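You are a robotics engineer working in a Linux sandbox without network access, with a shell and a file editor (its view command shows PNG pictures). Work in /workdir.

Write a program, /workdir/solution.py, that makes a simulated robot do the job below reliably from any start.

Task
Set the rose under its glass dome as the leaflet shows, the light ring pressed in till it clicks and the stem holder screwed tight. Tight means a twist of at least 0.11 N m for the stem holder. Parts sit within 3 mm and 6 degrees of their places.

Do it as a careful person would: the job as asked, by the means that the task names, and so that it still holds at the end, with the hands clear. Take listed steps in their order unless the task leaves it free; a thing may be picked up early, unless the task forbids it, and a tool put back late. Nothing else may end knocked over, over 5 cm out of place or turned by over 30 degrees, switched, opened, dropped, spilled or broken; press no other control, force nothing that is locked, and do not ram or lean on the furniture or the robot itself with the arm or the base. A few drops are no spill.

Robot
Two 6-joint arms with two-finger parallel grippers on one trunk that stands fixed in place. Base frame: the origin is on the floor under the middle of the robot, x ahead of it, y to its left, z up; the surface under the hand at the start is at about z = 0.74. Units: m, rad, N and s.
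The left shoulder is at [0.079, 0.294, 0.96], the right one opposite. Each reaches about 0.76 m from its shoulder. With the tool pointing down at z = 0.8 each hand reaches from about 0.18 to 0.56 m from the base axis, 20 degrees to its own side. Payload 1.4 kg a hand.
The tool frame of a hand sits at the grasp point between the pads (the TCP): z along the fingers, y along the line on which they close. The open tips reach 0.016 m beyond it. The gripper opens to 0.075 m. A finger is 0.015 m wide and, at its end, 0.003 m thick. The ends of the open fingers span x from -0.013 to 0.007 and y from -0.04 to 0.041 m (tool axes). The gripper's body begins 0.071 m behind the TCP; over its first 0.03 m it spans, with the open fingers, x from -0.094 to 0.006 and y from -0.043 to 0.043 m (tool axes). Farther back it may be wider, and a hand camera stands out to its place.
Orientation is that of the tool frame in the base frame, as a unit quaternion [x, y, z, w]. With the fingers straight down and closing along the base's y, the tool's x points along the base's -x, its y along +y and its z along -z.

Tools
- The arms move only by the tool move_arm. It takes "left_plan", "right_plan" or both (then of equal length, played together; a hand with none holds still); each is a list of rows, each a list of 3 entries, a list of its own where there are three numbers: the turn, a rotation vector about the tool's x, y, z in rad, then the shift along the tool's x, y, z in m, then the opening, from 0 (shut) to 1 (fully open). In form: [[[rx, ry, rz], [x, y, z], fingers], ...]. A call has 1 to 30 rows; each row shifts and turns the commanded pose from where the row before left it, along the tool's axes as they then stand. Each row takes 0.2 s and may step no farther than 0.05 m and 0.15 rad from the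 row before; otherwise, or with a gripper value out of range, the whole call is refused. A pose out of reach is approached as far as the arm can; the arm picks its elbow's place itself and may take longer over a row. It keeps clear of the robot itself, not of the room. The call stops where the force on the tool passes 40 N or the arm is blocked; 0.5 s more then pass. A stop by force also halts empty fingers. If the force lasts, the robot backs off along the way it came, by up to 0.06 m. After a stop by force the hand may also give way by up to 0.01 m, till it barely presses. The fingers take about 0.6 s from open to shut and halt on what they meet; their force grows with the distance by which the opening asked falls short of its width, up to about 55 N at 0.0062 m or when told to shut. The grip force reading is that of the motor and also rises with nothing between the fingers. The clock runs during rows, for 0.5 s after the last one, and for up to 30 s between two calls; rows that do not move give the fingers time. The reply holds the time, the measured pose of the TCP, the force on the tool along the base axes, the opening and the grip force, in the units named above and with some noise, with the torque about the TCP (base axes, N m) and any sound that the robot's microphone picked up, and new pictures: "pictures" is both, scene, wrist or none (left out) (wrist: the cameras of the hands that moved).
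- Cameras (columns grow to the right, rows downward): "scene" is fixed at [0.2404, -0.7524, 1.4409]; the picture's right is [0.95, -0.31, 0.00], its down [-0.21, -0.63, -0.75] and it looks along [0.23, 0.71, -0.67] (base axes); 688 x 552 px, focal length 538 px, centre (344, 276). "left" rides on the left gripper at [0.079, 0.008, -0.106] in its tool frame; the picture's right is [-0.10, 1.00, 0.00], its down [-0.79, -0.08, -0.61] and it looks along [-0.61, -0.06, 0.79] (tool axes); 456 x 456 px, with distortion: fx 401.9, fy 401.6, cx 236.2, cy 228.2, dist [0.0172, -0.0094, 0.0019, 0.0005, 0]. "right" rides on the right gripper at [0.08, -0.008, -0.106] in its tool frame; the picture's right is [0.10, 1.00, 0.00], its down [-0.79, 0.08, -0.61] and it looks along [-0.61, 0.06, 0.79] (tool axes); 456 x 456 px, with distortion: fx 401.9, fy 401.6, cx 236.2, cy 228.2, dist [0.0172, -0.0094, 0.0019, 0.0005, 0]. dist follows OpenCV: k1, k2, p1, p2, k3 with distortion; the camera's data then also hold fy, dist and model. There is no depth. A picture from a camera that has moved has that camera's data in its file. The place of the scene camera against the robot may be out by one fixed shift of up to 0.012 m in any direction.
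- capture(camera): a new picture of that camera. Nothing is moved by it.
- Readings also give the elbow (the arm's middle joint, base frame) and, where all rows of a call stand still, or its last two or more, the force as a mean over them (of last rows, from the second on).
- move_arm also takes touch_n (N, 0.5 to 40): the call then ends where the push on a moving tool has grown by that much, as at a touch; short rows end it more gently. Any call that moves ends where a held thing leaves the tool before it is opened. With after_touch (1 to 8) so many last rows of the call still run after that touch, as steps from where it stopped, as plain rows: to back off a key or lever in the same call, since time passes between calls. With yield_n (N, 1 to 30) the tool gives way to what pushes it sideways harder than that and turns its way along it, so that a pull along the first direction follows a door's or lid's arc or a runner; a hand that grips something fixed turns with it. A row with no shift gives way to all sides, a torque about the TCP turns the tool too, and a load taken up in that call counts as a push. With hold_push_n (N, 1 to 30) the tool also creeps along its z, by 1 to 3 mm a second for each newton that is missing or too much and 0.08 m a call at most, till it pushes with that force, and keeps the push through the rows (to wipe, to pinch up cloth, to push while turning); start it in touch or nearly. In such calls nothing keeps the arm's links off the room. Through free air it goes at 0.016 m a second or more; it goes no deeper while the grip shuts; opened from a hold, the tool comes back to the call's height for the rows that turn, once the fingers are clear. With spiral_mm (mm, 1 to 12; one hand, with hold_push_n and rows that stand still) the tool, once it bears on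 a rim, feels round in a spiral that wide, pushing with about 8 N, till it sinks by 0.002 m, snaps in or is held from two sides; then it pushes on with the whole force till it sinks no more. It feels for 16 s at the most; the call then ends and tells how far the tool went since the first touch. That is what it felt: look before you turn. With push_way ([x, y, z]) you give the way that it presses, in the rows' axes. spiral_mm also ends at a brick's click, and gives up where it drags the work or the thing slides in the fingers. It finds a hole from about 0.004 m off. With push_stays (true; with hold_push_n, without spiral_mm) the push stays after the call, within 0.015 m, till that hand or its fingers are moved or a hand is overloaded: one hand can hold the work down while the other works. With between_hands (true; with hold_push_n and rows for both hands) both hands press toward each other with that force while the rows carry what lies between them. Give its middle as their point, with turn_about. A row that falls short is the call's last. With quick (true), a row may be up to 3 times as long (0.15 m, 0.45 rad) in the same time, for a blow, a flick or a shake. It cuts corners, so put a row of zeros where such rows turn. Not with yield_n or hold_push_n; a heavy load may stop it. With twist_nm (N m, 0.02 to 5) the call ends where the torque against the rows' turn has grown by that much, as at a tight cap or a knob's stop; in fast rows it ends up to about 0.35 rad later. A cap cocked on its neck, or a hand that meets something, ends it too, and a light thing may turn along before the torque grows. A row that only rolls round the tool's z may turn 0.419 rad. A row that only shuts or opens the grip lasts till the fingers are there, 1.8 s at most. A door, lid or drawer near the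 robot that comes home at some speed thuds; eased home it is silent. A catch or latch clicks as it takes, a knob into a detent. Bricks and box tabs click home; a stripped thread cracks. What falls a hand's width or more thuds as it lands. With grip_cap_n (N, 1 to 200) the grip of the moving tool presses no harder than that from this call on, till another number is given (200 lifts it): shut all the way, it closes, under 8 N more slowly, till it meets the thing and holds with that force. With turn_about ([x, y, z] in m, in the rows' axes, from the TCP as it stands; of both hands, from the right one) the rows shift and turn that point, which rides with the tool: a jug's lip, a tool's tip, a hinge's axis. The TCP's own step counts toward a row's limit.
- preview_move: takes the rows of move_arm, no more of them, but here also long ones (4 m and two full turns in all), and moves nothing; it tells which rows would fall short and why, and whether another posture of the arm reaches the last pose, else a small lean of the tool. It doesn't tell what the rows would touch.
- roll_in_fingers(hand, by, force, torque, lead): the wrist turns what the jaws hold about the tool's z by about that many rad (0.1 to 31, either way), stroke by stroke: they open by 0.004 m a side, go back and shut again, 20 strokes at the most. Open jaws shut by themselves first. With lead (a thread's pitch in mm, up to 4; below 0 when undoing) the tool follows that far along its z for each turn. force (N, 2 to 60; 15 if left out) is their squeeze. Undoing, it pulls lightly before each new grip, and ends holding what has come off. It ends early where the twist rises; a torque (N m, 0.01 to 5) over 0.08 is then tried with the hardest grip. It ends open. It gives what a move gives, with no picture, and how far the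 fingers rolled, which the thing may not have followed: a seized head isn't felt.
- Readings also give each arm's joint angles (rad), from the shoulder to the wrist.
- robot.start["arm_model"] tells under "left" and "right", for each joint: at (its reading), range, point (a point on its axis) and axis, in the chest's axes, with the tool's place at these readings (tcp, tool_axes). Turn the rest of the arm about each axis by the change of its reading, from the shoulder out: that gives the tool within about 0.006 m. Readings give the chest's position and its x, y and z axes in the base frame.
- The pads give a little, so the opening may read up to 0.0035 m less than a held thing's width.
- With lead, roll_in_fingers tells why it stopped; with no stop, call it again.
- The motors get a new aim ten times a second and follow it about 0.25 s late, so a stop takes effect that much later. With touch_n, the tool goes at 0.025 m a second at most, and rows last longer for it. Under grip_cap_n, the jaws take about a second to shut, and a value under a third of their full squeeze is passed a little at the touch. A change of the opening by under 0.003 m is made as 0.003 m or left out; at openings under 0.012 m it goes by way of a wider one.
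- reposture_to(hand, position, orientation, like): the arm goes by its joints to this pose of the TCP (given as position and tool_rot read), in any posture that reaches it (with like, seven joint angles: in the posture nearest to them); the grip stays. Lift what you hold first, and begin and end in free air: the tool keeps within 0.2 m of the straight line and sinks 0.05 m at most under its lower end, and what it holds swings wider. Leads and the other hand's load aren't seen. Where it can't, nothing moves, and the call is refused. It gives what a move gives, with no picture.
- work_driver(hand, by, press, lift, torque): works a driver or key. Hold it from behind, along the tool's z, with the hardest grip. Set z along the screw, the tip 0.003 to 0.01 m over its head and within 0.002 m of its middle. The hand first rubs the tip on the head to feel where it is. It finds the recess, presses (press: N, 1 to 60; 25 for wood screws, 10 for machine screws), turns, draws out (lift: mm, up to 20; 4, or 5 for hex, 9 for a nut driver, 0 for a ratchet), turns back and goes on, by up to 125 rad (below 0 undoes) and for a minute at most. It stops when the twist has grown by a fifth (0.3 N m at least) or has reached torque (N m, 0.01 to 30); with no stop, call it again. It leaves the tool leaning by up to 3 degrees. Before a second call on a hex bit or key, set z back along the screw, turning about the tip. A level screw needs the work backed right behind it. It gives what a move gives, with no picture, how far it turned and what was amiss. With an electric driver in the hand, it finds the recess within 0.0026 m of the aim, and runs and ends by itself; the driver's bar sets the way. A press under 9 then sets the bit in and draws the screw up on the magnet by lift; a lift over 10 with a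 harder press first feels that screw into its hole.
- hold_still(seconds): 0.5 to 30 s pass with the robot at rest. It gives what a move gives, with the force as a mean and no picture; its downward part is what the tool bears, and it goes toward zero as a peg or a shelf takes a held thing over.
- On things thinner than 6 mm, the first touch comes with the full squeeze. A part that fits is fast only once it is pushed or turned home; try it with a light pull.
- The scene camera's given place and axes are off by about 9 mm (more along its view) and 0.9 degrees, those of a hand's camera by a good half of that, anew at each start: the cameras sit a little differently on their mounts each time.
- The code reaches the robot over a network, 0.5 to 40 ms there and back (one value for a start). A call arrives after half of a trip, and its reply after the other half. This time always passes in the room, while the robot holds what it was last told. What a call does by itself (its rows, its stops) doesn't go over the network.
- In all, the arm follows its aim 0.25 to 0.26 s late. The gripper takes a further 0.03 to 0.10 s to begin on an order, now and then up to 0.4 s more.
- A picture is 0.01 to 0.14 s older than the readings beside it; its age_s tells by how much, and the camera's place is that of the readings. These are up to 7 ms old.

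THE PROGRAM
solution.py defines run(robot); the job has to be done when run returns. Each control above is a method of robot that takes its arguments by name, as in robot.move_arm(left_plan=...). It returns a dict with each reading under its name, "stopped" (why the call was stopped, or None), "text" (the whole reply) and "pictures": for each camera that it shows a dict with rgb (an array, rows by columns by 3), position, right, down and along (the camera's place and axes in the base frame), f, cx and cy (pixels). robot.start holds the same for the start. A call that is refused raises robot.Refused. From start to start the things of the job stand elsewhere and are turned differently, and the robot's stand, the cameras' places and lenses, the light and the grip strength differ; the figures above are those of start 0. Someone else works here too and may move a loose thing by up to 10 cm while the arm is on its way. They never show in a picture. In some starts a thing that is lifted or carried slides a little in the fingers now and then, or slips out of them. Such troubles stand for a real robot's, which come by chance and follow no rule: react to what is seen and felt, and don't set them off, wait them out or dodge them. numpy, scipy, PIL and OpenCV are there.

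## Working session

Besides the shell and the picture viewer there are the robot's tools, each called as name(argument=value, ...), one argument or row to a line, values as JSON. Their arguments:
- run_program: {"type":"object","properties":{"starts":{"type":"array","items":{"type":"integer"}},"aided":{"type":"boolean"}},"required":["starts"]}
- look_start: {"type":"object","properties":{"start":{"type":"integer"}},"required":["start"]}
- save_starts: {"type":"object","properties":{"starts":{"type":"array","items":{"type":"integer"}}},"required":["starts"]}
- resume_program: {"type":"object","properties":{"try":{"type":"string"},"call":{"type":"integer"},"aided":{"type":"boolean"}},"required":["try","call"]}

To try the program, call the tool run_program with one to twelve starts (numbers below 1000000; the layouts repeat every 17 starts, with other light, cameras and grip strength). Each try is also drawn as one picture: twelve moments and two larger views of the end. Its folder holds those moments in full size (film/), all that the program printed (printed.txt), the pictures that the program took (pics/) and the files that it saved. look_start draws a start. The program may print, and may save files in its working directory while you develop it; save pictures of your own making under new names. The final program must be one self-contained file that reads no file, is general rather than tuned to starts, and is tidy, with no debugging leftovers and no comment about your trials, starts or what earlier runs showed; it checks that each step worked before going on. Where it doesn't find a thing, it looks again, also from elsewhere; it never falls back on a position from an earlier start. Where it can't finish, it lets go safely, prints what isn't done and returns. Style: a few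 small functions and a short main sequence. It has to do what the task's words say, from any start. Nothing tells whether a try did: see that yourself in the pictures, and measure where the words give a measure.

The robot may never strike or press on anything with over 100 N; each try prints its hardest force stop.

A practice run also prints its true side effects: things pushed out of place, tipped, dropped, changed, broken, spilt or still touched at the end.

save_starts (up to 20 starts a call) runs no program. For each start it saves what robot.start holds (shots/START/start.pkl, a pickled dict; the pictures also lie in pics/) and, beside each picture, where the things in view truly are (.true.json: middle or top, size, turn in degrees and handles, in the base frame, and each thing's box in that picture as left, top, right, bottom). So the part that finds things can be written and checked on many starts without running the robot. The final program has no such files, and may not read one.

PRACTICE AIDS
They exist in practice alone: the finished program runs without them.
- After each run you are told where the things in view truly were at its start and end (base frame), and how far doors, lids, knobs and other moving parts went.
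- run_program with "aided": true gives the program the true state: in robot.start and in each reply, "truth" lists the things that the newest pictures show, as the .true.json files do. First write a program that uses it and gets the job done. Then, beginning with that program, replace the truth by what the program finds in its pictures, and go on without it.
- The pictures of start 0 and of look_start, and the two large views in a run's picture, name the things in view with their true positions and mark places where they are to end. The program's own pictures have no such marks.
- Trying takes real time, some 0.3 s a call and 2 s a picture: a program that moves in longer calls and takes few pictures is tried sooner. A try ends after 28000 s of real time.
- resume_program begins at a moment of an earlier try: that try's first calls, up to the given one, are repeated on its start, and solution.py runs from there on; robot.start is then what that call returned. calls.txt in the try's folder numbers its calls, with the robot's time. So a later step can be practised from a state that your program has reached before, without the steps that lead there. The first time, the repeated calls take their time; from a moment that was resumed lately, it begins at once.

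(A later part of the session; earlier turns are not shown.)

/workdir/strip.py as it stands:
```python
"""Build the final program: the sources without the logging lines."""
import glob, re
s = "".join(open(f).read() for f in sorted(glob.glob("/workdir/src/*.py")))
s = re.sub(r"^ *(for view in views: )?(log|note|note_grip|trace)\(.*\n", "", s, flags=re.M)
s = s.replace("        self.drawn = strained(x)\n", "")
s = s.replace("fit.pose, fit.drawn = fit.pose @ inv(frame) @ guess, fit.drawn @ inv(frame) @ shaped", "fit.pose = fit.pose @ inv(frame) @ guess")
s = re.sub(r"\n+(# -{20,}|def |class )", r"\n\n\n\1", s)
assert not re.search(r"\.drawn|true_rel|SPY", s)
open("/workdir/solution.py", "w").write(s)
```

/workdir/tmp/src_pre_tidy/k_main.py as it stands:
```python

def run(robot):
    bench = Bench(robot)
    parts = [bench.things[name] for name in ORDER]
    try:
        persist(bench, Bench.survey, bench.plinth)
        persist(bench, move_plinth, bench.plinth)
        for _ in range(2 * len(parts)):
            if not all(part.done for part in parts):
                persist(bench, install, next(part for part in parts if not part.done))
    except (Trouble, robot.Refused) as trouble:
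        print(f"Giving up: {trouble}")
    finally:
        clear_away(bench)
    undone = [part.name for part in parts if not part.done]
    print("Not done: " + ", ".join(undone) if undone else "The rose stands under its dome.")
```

```bash
cd /workdir; ls; wc -l src/*; cat build.sh; ls -d */ | head -50
```

```text
__pycache__
build.sh
dev
kin0.py
l
pics
r
runs
s
shots
solution.py
src
start0
strip.py
sub.py
t
tmp
tools.py
  161 src/a_geom.py
  242 src/b_vision.py
  200 src/c_hand.py
  233 src/d_shapes.py
   78 src/e_calib.py
   79 src/f_map.py
  248 src/g_bench.py
  193 src/h_plan.py
  182 src/i_work.py
  389 src/j_build.py
   17 src/k_main.py
 2022 total
#!/bin/sh
# usage: build.sh [dev main]  -> solution.py (no argument: the final program)
cd /workdir
if [ -n "$1" ]; then cat src/*.py dev/hook.py "$1" > solution.py; else python strip.py; fi
python -m py_compile solution.py
__pycache__/
dev/
pics/
runs/
shots/
src/
start0/
tmp/
```

```bash
cd /workdir; cat src/a_geom.py src/c_hand.py
```

```text
"""Assemble the rose keepsake as its leaflet shows.

The hands first map the table and calibrate themselves on the plinth. Each part is then found
by fitting its outline in the hand cameras, picked up, lined up while both cameras watch, seated
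and checked. Poses are 4x4 matrices in the base frame, often stacked; lengths are in metres.
"""
from collections import Counter, namedtuple
from contextlib import suppress
from itertools import pairwise

import cv2
import numpy as np
from numpy import radians
from numpy.linalg import inv, norm
from scipy.spatial.distance import cdist
from scipy.spatial.transform import Rotation

TABLE = 0.74
RANDOM = np.random.default_rng(0)


class Trouble(Exception):
    """A step did not work out."""


# ---------------------------------------------------------------- geometry

def turn(i, j, angle):
    T = np.zeros(np.shape(angle) + (4, 4)) + np.eye(4)
    T[..., i, i] = T[..., j, j] = np.cos(angle)
    T[..., j, i], T[..., i, j] = np.sin(angle), -np.sin(angle)
    return T


def rx(angle):
    return turn(1, 2, angle)


def ry(angle):
    return turn(2, 0, angle)


def rz(angle):
    return turn(0, 1, angle)


def at(x=0.0, y=0.0, z=0.0):
    T = np.zeros(np.broadcast(x, y, z).shape + (4, 4)) + np.eye(4)
    T[..., 0, 3], T[..., 1, 3], T[..., 2, 3] = x, y, z
    return T


def pose(rotation, position):
    T = at(*position)
    T[:3, :3] = rotation
    return T


def nudge(step):
    """The pose for a shift and a rotation vector."""
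    return pose(cv2.Rodrigues(np.array(step[3:6], float))[0], step[:3])


def step_of(T):
    return np.r_[T[:3, 3], Rotation.from_matrix(T[:3, :3]).as_rotvec()]


def apply(T, points):
    moved = np.atleast_2d(points) @ T[..., :3, :3].swapaxes(-1, -2) + T[..., None, :3, 3]
    return moved[..., 0, :] if np.ndim(points) == 1 else moved


def heading(vector):
    return np.arctan2(vector[..., 1], vector[..., 0])


def lean(T):
    """Angle between the z axis of a pose and the vertical."""
    return np.arccos(np.clip(T[..., 2, 2], -1, 1))


def pointing(yaw, tilt):
    """A tool that points down, faces `yaw` and is tipped that way by `tilt`, camera underneath."""
    return rz(yaw) @ ry(np.pi - tilt)


def combinations(*axes):
    return [a.ravel() for a in np.meshgrid(*axes, indexing="ij")]


def around(step):
    """Angles all round, so many degrees apart."""
    return radians(np.arange(0, 360, step))


def lathe(*profile, n=36):
    """Points of a round body, from (radius, height) pairs in mm."""
    a = np.arange(n) * 2 * np.pi / n
    return np.vstack([np.c_[r * np.cos(a), r * np.sin(a), np.full(n, z)] for r, z in profile]) / 1000


def block(xs, ys, zs):
    """Corners of a box, from its extents in mm."""
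    return np.transpose(combinations(xs, ys, zs)) / 1000


# ---------------------------------------------------------------- arm kinematics

LOWEST = np.array([-2.5, -1.536, -1.05, -3.1, -1.536, -2.059])
HIGHEST = np.array([2.5, 2.059, 1.483, -0.035, 1.536, 2.059])
UPPER_ARM, FOREARM, WRIST = 0.264, (0.245, 0, 0.06), 0.074
FLANGE = at(-0.044, 0, -0.1663) @ ry(np.pi)


def shoulder(side):
    """Where an arm stands; side is 1 for the left arm, -1 for the right."""
    return np.array([0.06, 0.3 * side, 0.96])


def links(side, q):
    """Frames of the six joints and of the tool."""
    q = np.moveaxis(q, -1, 0)
    frames = [at(*shoulder(side)) @ rz(q[0])]
    for link in (at(0.02) @ ry(q[1]), at(z=UPPER_ARM) @ ry(q[2]), at(*FOREARM) @ ry(q[3]),
                 at(z=-WRIST) @ rx(q[4]), rz(q[5]), FLANGE):
        frames.append(frames[-1] @ link)
    return np.array(frames)


def joints_for(side, T):
    """Joint angles that put the tool at T; with a stretched elbow where the arm is too short."""
    flange = T @ inv(FLANGE)
    centre = flange[..., :3, 3] - shoulder(side)
    R = rz(-heading(centre)) @ flange
    pitch = np.arctan2(R[..., 0, 2], R[..., 2, 2])
    out = norm(centre[..., :2], axis=-1) - 0.02 + WRIST * np.sin(pitch)
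    up = centre[..., 2] + WRIST * np.cos(pitch)
    forearm = norm(FOREARM)
    bend = np.arccos(np.clip((out ** 2 + up ** 2 - UPPER_ARM ** 2 - forearm ** 2) / (2 * UPPER_ARM * forearm), -1, 1))
    upper = np.arctan2(out, up) - np.arctan2(forearm * np.sin(bend), UPPER_ARM + forearm * np.cos(bend))
    elbow = bend - np.arctan2(FOREARM[0], FOREARM[2])
    return np.stack([heading(centre), upper, elbow, pitch - upper - elbow,
                     -np.arcsin(np.clip(R[..., 1, 2], -1, 1)), np.arctan2(R[..., 1, 0], R[..., 1, 1])], -1)


def joint_room(q):
    """How far the joints are from their limits and from a stretched elbow."""
    return np.minimum(q - LOWEST, HIGHEST - q).min(-1)


def sag(side, q):
    """How far elbow and wrist bend under the weight of the hand."""
    frames = links(side, q)
    weight = apply(frames[6], (-0.044, 0, -0.12))
    bent = np.zeros(np.shape(q))
    for joint, axis, softness in ((2, 1, 0.035), (3, 1, 0.13), (4, 0, 0.13)):
        way, lever = frames[joint][..., :2, axis], weight[..., :2] - frames[joint][..., :2, 3]
        bent[..., joint] = softness * (way[..., 1] * lever[..., 0] - way[..., 0] * lever[..., 1])
    return bent


# ---------------------------------------------------------------- hands

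STROKE = 0.075
CAMERA = {"left": nudge([0.0794, 0.0078, -0.1071, -0.4968, -0.5476, 1.6017]),
          "right": nudge([0.0798, -0.0078, -0.1061, -0.5338, -0.4839, 1.4167])}
FINGERTIP = np.array([[7, 0, 16], [7, 2.7, 16], [-3.9, 0, 16], [-16.4, 0, 2.1], [-30.3, 0, -19.3],
                      [7, 7.4, -10.1], [7, 0, -30]]) / 1000
FINGER = np.vstack([FINGERTIP, np.array([[-70, 0, -66], [7, 0, -66], [7, 20, -42], [7, 25, -66]]) / 1000])
BALL = lathe((0, -1), (0.71, -0.71), (1, 0), (0.71, 0.71), (0, 1), n=8) * 1000

# Balls (x, y, z, radius) that cover a finger, the rest of the hand, and the arm in the frames of its joints.
FINGER_BALLS = np.array([[4, 1.5, 13, 3], [-2, 1.5, 12, 3], [3, 3, 0, 4], [-13, 3, 0, 4], [2, 4, -15, 5],
                         [-26, 4, -18, 5], [-1, 8, -35, 9], [-44, 6, -37, 7], [-2, 16, -55, 9],
                         [-65, 8, -52, 9]]) / 1000
HAND_BALLS = np.array([[x, y, -82, 18] for x in (-80, -44, -8) for y in (-29, 0, 29)]
                      + [[-44, 0, z, 33] for z in (-115, -150, -180)]
                      + [[20, 0, -120, 10], [50, 0, -120, 10], [87, -6, -116, 19], [87, 6, -116, 19]]) / 1000
ARM_BALLS = {2: np.array([[x, 0, 60 * min(1, x / 80), 40] for x in (0, 60, 120, 180, 245)]) / 1000,
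             1: np.array([[0, 0, 200, 55]]) / 1000}


def both_fingers(points, width):
    left = points + np.eye(points.shape[1])[1] * width / 2
    return left, left * (1, -1, 1, 1)[:points.shape[1]]


class Hand:
    """One arm. `trim` holds its joint offsets, the shift of its base and that of its camera."""

    def __init__(self, robot, name):
        self.robot, self.name, self.side = robot, name, 1 if name == "left" else -1
        self.trim, self.finger_sights, self.heard = np.zeros(15), [], []
        self.opening, self.other, self.load = 1.0, None, None
        self.note(robot.start)
        self.aim = self.first = self.q

    def note(self, reply):
        self.reply = reply
        rotation = Rotation.from_quat(reply[self.name + "_tool_rot"]).as_matrix()
        self.q = joints_for(self.side, pose(rotation, reply[self.name + "_position"]))
        self.width = reply[self.name + "_gripper_width"]
        self.force = np.array(reply[self.name + "_contact_force"])
        self.heard += [reply["heard"]] if reply.get("heard") else []

    def frames(self, q, trim=None):
        """Where the joints and the tool truly are at the readings q."""
        trim = self.trim if trim is None else trim
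        return at(*trim[6:9]) @ links(self.side, q + trim[:6] + sag(self.side, q))

    def camera(self, q, trim=None):
        trim = self.trim if trim is None else trim
        return self.frames(q, trim)[6] @ CAMERA[self.name] @ nudge(trim[9:])

    @property
    def pose(self):
        return self.frames(self.q)[6]

    def solve(self, T):
        """The readings at which the tool truly is at T, and how much room the joints then have."""
        true = joints_for(self.side, at(*-self.trim[6:9]) @ T)
        q = true - self.trim[:6]
        q = q - sag(self.side, q)
        return q, np.minimum(joint_room(true), joint_room(q))

    def balls(self, q, width):
        """Centres and radii of balls that cover the arm; the four at the fingertips come first."""
        hand = np.vstack([np.stack(both_fingers(FINGER_BALLS, width), 1).reshape(-1, 4), HAND_BALLS])
        frames = self.frames(q)
        groups = {6: hand, **ARM_BALLS}
        return (np.concatenate([apply(frames[joint], balls[:, :3]) for joint, balls in groups.items()], -2),
                np.concatenate([balls[:, 3] for balls in groups.values()]))

    def rows_to(self, q, pace):
        """Rows that take the aim straight through joint space to q."""
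        q = np.clip(q, LOWEST, HIGHEST)
        count = int(np.ceil(max(np.abs(q - self.aim).sum() / 0.14, 1)))
        while True:
            poses = links(self.side, np.linspace(self.aim, q, count + 1))[6]
            steps = inv(poses[:-1]) @ poses[1:]
            if norm(steps[:, :3, 3], axis=1).max() <= pace:
                self.aim = q
                return [[step[3:].tolist(), step[:3].tolist(), self.opening] for step in map(step_of, steps)]
            count += 1

    def play(self, rows, rest=2, **options):
        """Run some rows and then some that stand still, and make sure that the arm has followed them."""
        rows = rows + [[[0, 0, 0], [0, 0, 0], self.opening]] * rest
        for first in range(0, len(rows), 30):
            self.note(self.robot.move_arm(**{self.name + "_plan": rows[first:first + 30]}, **options))
            self.other.note(self.reply)
            behind = norm((self.frames(self.aim)[6] - self.pose)[:3, 3]) if first + 30 >= len(rows) else 0
            if self.reply["stopped"] or "out of reach" in self.reply["text"] or behind > 0.035:
                self.aim = self.q.copy()
                raise Trouble(self.reply["stopped"] or f"the {self.name} arm fell short")

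    def follow(self, path, pace=0.035, rest=2):
        """Run through a list of joint readings."""
        self.play([row for q in path for row in self.rows_to(q, pace)], rest)

    def line(self, start, end):
        """Joint readings along the straight way between two poses."""
        step = step_of(inv(start) @ end)
        count = int(max(norm(step[:3]) / 0.015, norm(step[3:]) / 0.1)) + 1
        path, room = self.solve(np.array([start @ nudge(step * (k + 1) / count) for k in range(count)]))
        if room.min() < 0:
            raise Trouble(f"out of the {self.name} arm's reach")
        return path

    def miss(self, T):
        """The way that is left to the tool pose T: for the foot of what the hand holds, or else for the tool."""
        return apply(T - self.pose, self.load.offset[:3, 3] if self.load else np.zeros(3))

    def settle(self, T, within=0.001):
        """Work off what friction in the joints leaves of the way to T."""
        goal = self.line(T, T)[0]
        for k in range(12):
            if k < 4 and norm(step_of(inv(self.pose) @ T)[3:]) > 0.012:
                self.follow([self.aim + 0.8 * (goal - self.q)], rest=0)
            elif norm(self.miss(T)) > within:
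                self.shift(0.6 * self.miss(T))

    def slide(self, T, pace=0.02, within=0.001):
        """Go straight to T."""
        self.follow(self.line(self.pose, T), pace)
        self.settle(T, within)

    def rise(self, height):
        """Go straight up, so far or as far as the arm can."""
        heights = np.linspace(0, height, 9)
        barred = self.solve(at(z=heights) @ self.pose)[1] < 0.01
        self.slide(at(z=heights[np.argmax(np.r_[barred[1:], True])]) @ self.pose, within=0.003)

    def draw_out(self, height):
        """Go up in small steps that the readings steer, so that what the hand holds does not bind in its seat."""
        T = at(z=height) @ self.pose
        for _ in range(25):
            if self.miss(T)[2] > 0.001:
                self.shift(np.r_[0.45 * self.miss(T)[:2], 0.002])

    def advance(self, start, end, **options):
        """Move the aim by the short way from one pose to another."""
        here, there = self.solve(np.array([start, end]))[0]
        self.play(self.rows_to(self.aim + there - here, 0.02), 0, **options)

    def shift(self, way):
        self.advance(self.pose, at(*way) @ self.pose)

    def lower(self, T, push=7.0, guided=0.0):
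        """Go down to T in small steps until the tool is there, pushes with so many newtons or bends the wrist.

        The readings steer it, but for the last stretch, on which a seat guides it. Gives the height that is left.
        """
        free, forces = self.pose, [self.force[2]] * 2
        for _ in range(90):
            aside, height = self.miss(T)[:2], -self.miss(T)[2]
            bent = norm(step_of(self.pose @ inv(free))[3:5])
            felt = np.array(forces[-2:]) - np.median(forces[:6])
            if height < 0.0005 or felt.min() > push or felt[1] > 2 * push or bent > 0.022:
                break
            steered = height > guided
            step = np.clip(min(abs(height - guided), height) / 4, 0.001, 0.003 if steered else 0.002)
            if steered and norm(aside) > 0.0009 + (height - guided) / 5:
                step = 0.0003
            self.shift(np.r_[0.45 * steered * aside, -step])
            forces.append(self.force[2])
            if height + self.miss(T)[2] > max(0.7 * step, 0.001):
                free = self.pose
            trace(self, T, step)
        return height

    def open(self, width):
        self.opening = float(np.clip(width / STROKE, 0, 1))
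        self.play([], 4)

    def shut(self, force):
        self.opening = 0.0
        self.play([], 8, grip_cap_n=force)

    def pinch(self, width):
        """Hold a soft thing without squashing it: close to a width, anew until the fingers come to rest at it."""
        asked = width - 0.0003
        for _ in range(12):
            self.opening = asked / STROKE
            for _ in range(2):
                with suppress(Trouble):  # the thing gives way at the touch, which reads as losing it
                    self.play([], 4, grip_cap_n=200)
            if abs(self.width - width) < 0.0006:
                return
            asked -= 0.25 * (self.width - width)
            self.open(width + 0.008)
        raise Trouble("the fingers do not come to rest at the width asked")

    def look(self):
        return View(self, self.robot.capture(camera=self.name)["pictures"][self.name])

    def look_from(self, q):
        self.follow([q])
        return self.look()
```

```bash
cd /workdir; cat src/j_build.py src/k_main.py
```

```text
# ---------------------------------------------------------------- building on the plinth

def sight_plinth(bench, view):
    """Fit the plinth in a view, with the ring and the holder once they are in and as long as they are plain to see."""
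    plinth, things = bench.plinth, bench.things
    names = ["ring"] if things["sprig"].carrier is plinth else ["ring", "holder"]
    marks = [things[name] for name in names if sits(bench, things[name])]
    built = [(material, apply(mark.offset, corners)) for mark in marks for material, corners in mark.shape]
    hiding = [solid for thing in bench.known(*marks, things["dome"]) if thing.carrier for solid in thing.solids()
              if thing.name != "moss" or len(marks) < 2]
    fit = measure([view], plinth, plinth.pose, (4, 4, 2, 0.3, 0.3, 3), built, hiding)
    note("plinth", view, fit, plinth.pose)
    return fit.pose if fit.count * fit.share > 22 else None


def sight_round(bench, part, hand, wanted):
    """So many views of a part on or over the plinth, each set right by the plinth that it shows.

    The first is the hand's own; the other hand's camera looks from where it is, then goes round for more.
    """
    plinth, views, eyes = bench.plinth, [], []
    for k, looker in enumerate([hand] + [hand.other] * 4):
        if k > 1 or k == 1 and is_parked(looker):
            target = (apply(part.pose, (0, 0, 0.01)) + apply(plinth.pose, (0, 0, 0.03))) / 2
            with suppress(Trouble):
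                bench.travel(looker, bench.viewpoint(looker, target, 0.27 if part.name == "dome" else 0.22, eyes, 0.55))
        view = looker.look()
        seen = sight_plinth(bench, view)
        if seen is not None and looker is hand:
            plinth.place.spot = seen
        if seen is not None and (looker is not hand or part.name != "rose"):  # its own camera can't see the stem
            view.pose = plinth.pose @ inv(seen) @ view.pose
            views.append(view)
        if looker is not hand or views:
            eyes.append(view.pose[:3, 3])
        if len(views) == wanted:
            return views
    plinth.forget()
    bench.study(view)
    raise Trouble("the plinth is not where it was seen")


def strays(part, views):
    """Poses to which a part may have gone: swung in the fingers, or anyhow on the plinth where its colours are."""
    if isinstance(part.carrier, Hand):
        return swung(part, 30)
    steps = RANDOM.normal(size=(6000, 6)) * RANDOM.uniform(0.1, 1, (6000, 1)) * (0.03, 0.03, 0.015, 0.6, 0.6, 1)
    poses = part.pose @ [nudge(step) for step in steps]
    colour = sum(coloured(view, poses, *piece) for view in views for piece in part.shape if piece[0] != "glass")
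    return poses[np.argsort(-colour)[:40]]


def refit(part, views, share=0.0):
    """Measure how a part lies in the fingers or on the plinth; tells whether the views show that share of it."""
    tilt = 2 if isinstance(part.carrier, Hand) or part.name == "rose" else 0.05
    spread, depth = (3, 3, 3, tilt, tilt, 8 if part.name in SOFT else 0.4), 0.005 * views[0].pose[:3, 2]
    fit = best_fit(measure(views, part, at(*k * depth) @ part.pose, spread) for k in (0, -1, 1))
    if fit.share < max(share, 0.45):
        astray = best_fit(measure(views, part, guess, (6, 6, 6, 10, 10, 15)) for guess in strays(part, views))
        fit = astray if astray.count * astray.share > (1 if share else 2) * fit.count * fit.share else fit
    for view in views: note(part.name + " part", view, fit, part.pose)
    shown = fit.count >= 25 and fit.count * fit.share >= 12 and fit.share > share
    if shown:
        part.offset = inv(part.carrier.pose) @ fit.pose
    return shown


def sight_part(bench, part, hand, wanted=2):
    """Measure a part against the plinth; gives the views."""
    views = sight_round(bench, part, hand, wanted)
    if not refit(part, views):
        if part.carrier is bench.plinth:
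            part.forget()
        raise Trouble(f"the {part.name} is not where it should be")
    return views


def seek(bench, part):
    """Find a part on the table or, if it is not there, on the plinth."""
    try:
        bench.find(part)
    except Trouble:
        hand, seat = bench.hands[int(bench.plinth.pose[1, 3] > 0)], HANDLING[part.name].seat
        part.places, part.last_seen, part.fitter = [], bench.plinth.pose @ seat, None
        bench.park(hand)
        views = sight_round(bench, part, hand, 3)
        part.carrier, part.offset = bench.plinth, seat
        if not refit(part, views, 0.5):
            part.forget()
            raise


def tool_over(bench, part, goal, height):
    """The tool's pose at which the part that it holds is so high over a goal on the plinth."""
    return at(z=height) @ bench.plinth.pose @ goal @ inv(part.offset)


def line_up(bench, part, goal, height):
    """Work off the arm's sideways play, which the readings miss, if the hand's camera sees the plinth."""
    hand, gain, miss = part.carrier, 0.7, np.zeros(3)
    hand.lower(tool_over(bench, part, goal, height))
    for _ in range(8):
        view = hand.look()
        seen, across = sight_plinth(bench, view), view.pose[:3, 0] * (1, 1, 0)
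        if seen is None:
            return
        shift = across * (across @ apply(seen - bench.plinth.pose, (0, 0, 0.05)))
        bench.plinth.place.spot = at(*shift) @ bench.plinth.place.spot
        last, miss = miss, hand.miss(tool_over(bench, part, goal, height))
        log("line", miss * 1e3)
        if norm(miss[:2]) < 0.0007:
            return
        gain *= 0.6 if last @ miss < 0 else 1
        hand.shift(gain * miss)


def start_by_sight(bench, part, goal):
    """Start a part into its seat whose light grip gives no feel; tells whether it is seen to be in."""
    hand, handling = part.carrier, HANDLING[part.name]
    hand.lower(tool_over(bench, part, goal, handling.entry - 0.002), handling.push, 0.002)
    for side in (1, 1, -1, -1, -1, -1, 1, 1) if handling.gap else ():
        hand.shift(0.0015 * side * hand.pose[:3, 1] - (0, 0, 0.0004))
    hand.lower(tool_over(bench, part, goal, handling.entry - 0.008), handling.push, 1)
    review_hold(hand)
    sight_part(bench, part, hand)
    miss = (part.pose - bench.plinth.pose @ goal)[:3, 3]
    log("started", mm(inv(bench.plinth.pose @ goal) @ part.pose), true_rel(part.name))
    started = miss[2] < handling.entry - 0.0035 and norm(miss[:2]) < 0.0045
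    if started:
        hand.slide(at(*miss) @ tool_over(bench, part, goal, 0), within=0.002)
    return started


def push_home(bench, part, goal):
    """Lower a part into its seat; tells whether it got there."""
    hand, handling = part.carrier, HANDLING[part.name]
    left = hand.lower(tool_over(bench, part, goal, 0), handling.push, handling.entry)
    if 0.003 < left < handling.entry - 0.005:
        left = hand.lower(tool_over(bench, part, goal, 0), handling.push, 1)
    log("down", mm(inv(bench.plinth.pose @ goal) @ part.pose), hand.force, true_rel(part.name))
    return left < max(handling.proud + 0.0035, handling.entry / 3)


PROBES = np.array([(0, 0), (1.5, 0), (-0.8, 1.3), (-0.8, -1.3), (0.9, 1.6), (-1.8, 0), (0.9, -1.6)]) / 1000


def hover(bench, part, goal, height):
    """Bring a held part to a height straight over its goal, measure it there and set it right."""
    hand = part.carrier
    if hand.miss(tool_over(bench, part, goal, height))[2] > 0.003:
        hand.rise(hand.miss(tool_over(bench, part, goal, height))[2])
    else:
        hand.lower(tool_over(bench, part, goal, height))
    hand.play([])
    sight_part(bench, part, hand)
    log("miss", mm(inv(bench.plinth.pose @ goal) @ part.pose), true_rel(part.name))
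    hand.settle(tool_over(bench, part, goal, height), 0.002)


def seat(bench, part, goal):
    """Line up what a hand holds and lower it to a pose on the plinth; where it catches, try a little aside."""
    hand, handling, light = part.carrier, HANDLING[part.name], part.name in ("sprig", "rose")
    bench.park(hand.other)
    bench.travel(hand, hand.solve(tool_over(bench, part, goal, handling.lift))[0])
    review_hold(hand)
    hand.slide(tool_over(bench, part, goal, handling.lift), within=0.002)
    for height in handling.stages:
        hover(bench, part, goal, height)
    for x, y in PROBES * (0.4 if light else 1):
        aside = at(x, y) @ goal
        line_up(bench, part, aside, handling.entry + 0.004)
        if (not light or start_by_sight(bench, part, aside)) and push_home(bench, part, aside):
            return
        check_hold(hand)
        hover(bench, part, goal, handling.stages[-1])
    raise Trouble(f"the {part.name} did not go in")


def leave(bench, part, offset):
    """Count what a hand holds as part of the plinth."""
    part.carrier.load = None
    part.carrier, part.offset = bench.plinth, offset


def sits(bench, part, proud=0.0, askew=4):
    """Whether a part is in its seat, or at most so far above it."""
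    if part.carrier is not bench.plinth:
        return False
    miss = min(inv(HANDLING[part.name].seat @ HANDLING[part.name].turns) @ part.offset, key=lambda T: -T[0, 0])
    if part.name == "rose":  # its foot is hidden in the holder, in which it has some play
        return norm(apply(miss, (0, 0, 0.064))[:2]) < 0.009 and miss[2, 3] < 0.003
    return (norm(miss[:2, 3]) < 0.0045 and miss[2, 3] < proud + 0.002 and lean(miss) < radians(6)
            and abs(heading(miss[:3, 0])) < radians(askew if len(HANDLING[part.name].turns) < 3 else 8))


def clicked(hand):
    return any(word in str(hand.heard) for word in ("snap", "click"))


def press_ring(bench, ring):
    """Push the ring home with the two fingertips; if it does not click, take it out again."""
    hand = ring.fitter
    tool = pose(hand.pose[:3, :3], (0, 0, 0))
    tips = apply(tool, FINGERTIP)
    weights = np.exp(-(tips[:, 2] - tips[:, 2].min()) / 0.001)
    lowest = np.r_[weights @ tips[:, :2] / weights.sum(), tips[:, 2].min()]
    touch = at(*apply(bench.plinth.pose, (0, 0, 0.038)) - lowest) @ tool
    hand.open(0.046)
    hand.settle(at(z=0.02) @ touch, 0.002)
    hand.lower(at(z=0.003) @ touch)
    while not clicked(hand) and hand.force[2] < 34 and hand.pose[2, 3] > touch[2, 3] - 0.012:
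        hand.shift(np.r_[0.2 * (touch - hand.pose)[:2, 3], -0.001])
        trace(hand, touch, 0.001)
    log("press", hand.heard, hand.force, (hand.pose - touch)[:3, 3] * 1e3)
    hand.slide(at(z=0.03) @ touch, within=0.004)
    if not clicked(hand):
        sight_part(bench, ring, hand)
        bring(bench, ring, ring.pose[None])
        raise Trouble("the ring did not click")
    ring.offset = HANDLING["ring"].seat


def stroke(bench, hand):
    """The longest clockwise run of turns through which a hand can take the holder on its stud."""
    holder, handling = bench.things["holder"], HANDLING["holder"]
    axis = at(*(bench.plinth.pose @ handling.seat)[:3, 3])
    free = np.tile(ease(hand, holder, axis, FLANGE_GRIP, bench.obstacles(holder)) > 0.1, 2)
    run = max(np.split(np.arange(len(free)), np.flatnonzero(np.diff(free)) + 1), key=lambda run: free[run].sum())
    if free[run].sum() < 5:
        raise Trouble("no room to turn the holder")
    return radians(15 * run[::-1])


def twist(hand, centre, angles, idle):
    """Turn what the fingers hold clockwise about an upright axis; tells whether it has come tight.

    `idle` gathers the torques that are read while it runs freely.
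    """
    def step(angle):
        nonlocal tool
        last, tool = tool, at(*centre) @ rz(angle) @ at(*-centre) @ tool
        hand.advance(last, at(*0.5 * (last - hand.pose)[:2, 3]) @ tool)
        return hand.reply[hand.name + "_wrist_torque"][2]

    tool = hand.pose
    for angle in np.diff(angles):
        idle.append(step(angle))
        if idle[-1] > np.median(idle) + 0.13:
            more = [step(-0.04) for _ in range(3)]
            log("rise", idle[-1], more, np.median(idle))
            if np.mean(more) > np.median(idle) + 0.16:
                return True
    return False


def screw_holder(bench, holder):
    """Screw the holder down by its flange, stroke by stroke, until the twist rises."""
    hand, angles, idle = holder.fitter, stroke(bench, holder.fitter), [0.03] * 5
    for _ in range(int(40 / np.ptp(angles)) + 2):
        now = heading((hand.pose @ inv(FLANGE_GRIP.pose))[:3, 0])
        now = np.clip(now + 2 * np.pi * np.round((angles.mean() - now) / (2 * np.pi)), angles[-1], angles[0])
        hand.open(FLANGE_GRIP.opening)
        back = at(*holder.pose[:3, 3] + (0, 0, 0.012)) @ rz(np.linspace(now, angles[0], 10)) @ FLANGE_GRIP.pose
        hand.follow(hand.solve(back)[0])
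        sight_part(bench, holder, hand, 1)
        hand.lower(at(*holder.pose[:3, 3]) @ rz(angles[0]) @ FLANGE_GRIP.pose)
        hand.shut(40)
        if not sits(bench, holder, 0.001):
            hand.lower(at(z=-0.006) @ hand.pose, 3, 1)
        tight = twist(hand, holder.pose[:3, 3], angles, idle)
        log("stroke", np.round(np.array(idle[-len(angles) + 1:]) * 100).astype(int), mm(holder.offset)[:3], true_rel("holder"))
        if tight:
            hand.open(FLANGE_GRIP.opening)
            hand.rise(0.035)
            bench.study(hand.look())
            sight_part(bench, holder, hand, 1)
            return
    raise Trouble("the holder does not come tight")


def place(bench, part):
    """Fetch a part and put it into its seat; the holder is given its first turns."""
    site = level(bench.plinth.pose, bench.plinth.pose[2, 3])
    goal = inv(site) @ bring(bench, part, site[None] @ HANDLING[part.name].seat)
    hand = part.fitter = part.carrier
    hand.heard.clear()
    if part.name == "holder":
        angles = stroke(bench, hand)
        seat(bench, part, inv(bench.plinth.pose) @ at(*(bench.plinth.pose @ goal)[:3, 3]) @ rz(angles[0]))
        leave(bench, part, at(*apply(inv(bench.plinth.pose), part.pose[:3, 3])))
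        bench.park(hand.other)
        twist(hand, part.pose[:3, 3], angles, [0.03] * 5)
    else:
        seat(bench, part, goal)
        leave(bench, part, goal)
        hand.open(part.grip.opening)
        hand.rise(0.03)


def inspect(bench, part):
    """Measure a part that was put in and the light ones that it may have shifted; in doubt, from both sides."""
    earlier = [bench.things[name] for name in {"rose": ["sprig"], "dome": ["sprig", "rose"]}.get(part.name, [])]
    for hand in (part.fitter, part.fitter.other):
        views = sight_part(bench, part, hand)
        for other in earlier:
            other.done = not refit(other, views) or sits(bench, other, askew=6)
            log(other.name, "again", mm(other.offset), other.done, true_rel(other.name))
        if sits(bench, part) and all(other.done for other in earlier):
            return
        log("DOUBT", part.name, mm(inv(HANDLING[part.name].seat) @ part.offset), true_rel(part.name))
        bench.park(hand)


def install(bench, part):
    """Put a part in its seat, make it fast and check it; what covers the seat is taken off first."""
    bench.find(bench.plinth)
    if not part.carrier:
        bench.confirm(bench.things["dome"])  # the one thing that is tall enough to be in the arms' way
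    for later in (bench.things[name] for name in ORDER[:ORDER.index(part.name):-1]):
        if later.carrier is bench.plinth:
            later.done = False
            bring(bench, later, later.pose[None])
            put_aside(bench, later)
    seek(bench, part)
    if not (part.fitter and sits(bench, part, HANDLING[part.name].proud)):
        place(bench, part)
    {"ring": press_ring, "holder": screw_holder}.get(part.name, inspect)(bench, part)
    part.done = sits(bench, part)
    log("SAT", part.name, mm(inv(HANDLING[part.name].seat) @ part.offset), part.done, true_rel(part.name))
    if not part.done:
        raise Trouble(f"the {part.name} does not sit right")


def move_plinth(bench, plinth):
    """Stand the plinth where the hands can reach all its seats."""
    for name in ["plinth"] + ORDER:
        bench.find(bench.things[name])
    if not plinth.carrier:
        bench.confirm(bench.things["dome"])
    sites = choose_site(bench)
    if np.abs(inv(plinth.pose) @ sites - np.eye(4)).max((1, 2)).min() > 0.01 or plinth.carrier:
        site = bring(bench, plinth, sites)
        set_down(bench, plinth, site)
        bench.confirm(plinth)
        if not alike(plinth.place, site, 0):
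            raise Trouble("the plinth does not stand as planned")


def back_off(bench):
    """After a step that went wrong: see what the hands still hold, and lift them straight up and clear."""
    for hand in bench.hands:
        with suppress(Trouble):
            if hand.load:
                check_hold(hand)
        with suppress(Trouble):
            if hand.load:
                body = np.vstack(hand.load.solids())
                hand.rise(max(read(bench.obstacles().layers[0], body).max() - body[:, 2].min(), 0.015) + 0.015)
            else:
                hand.open(max(hand.width + 0.012, 0.04))
                if least_gap(hand, hand.q, bench.obstacles()) < 0.02:
                    hand.rise(0.03)


def persist(bench, step, thing):
    """Try a step until it has worked; if it keeps failing, with a fresh grip."""
    for attempt in range(12):
        try:
            for hand in bench.hands:
                if hand.load and (hand.load is not thing or attempt % 3 == 2):
                    put_aside(bench, hand.load)
            return step(bench, thing)
        except Trouble as trouble:
            print(f"Trying again: {trouble}")
            log("AGAIN", trouble)
            back_off(bench)
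    raise Trouble(f"the {thing.name} could not be put in its place")


def clear_away(bench):
    """End with empty hands, clear of the work."""
    for hand in bench.hands:
        with suppress(Trouble):
            if hand.load:
                put_aside(bench, hand.load)
        with suppress(Trouble):
            bench.park(hand)



def run(robot):
    """Map the table, stand the plinth within reach, and build in the parts in the leaflet's order."""
    bench = Bench(robot)
    parts = [bench.things[name] for name in ORDER]
    try:
        persist(bench, Bench.survey, bench.plinth)
        persist(bench, move_plinth, bench.plinth)
        for _ in range(2 * len(parts)):
            if not all(part.done for part in parts):
                persist(bench, install, next(part for part in parts if not part.done))
    except (Trouble, robot.Refused) as trouble:
        print(f"Giving up: {trouble}")
    finally:
        clear_away(bench)
    undone = [part.name for part in parts if not part.done]
    print("Not done: " + ", ".join(undone) if undone else "The rose stands under its dome.")
```

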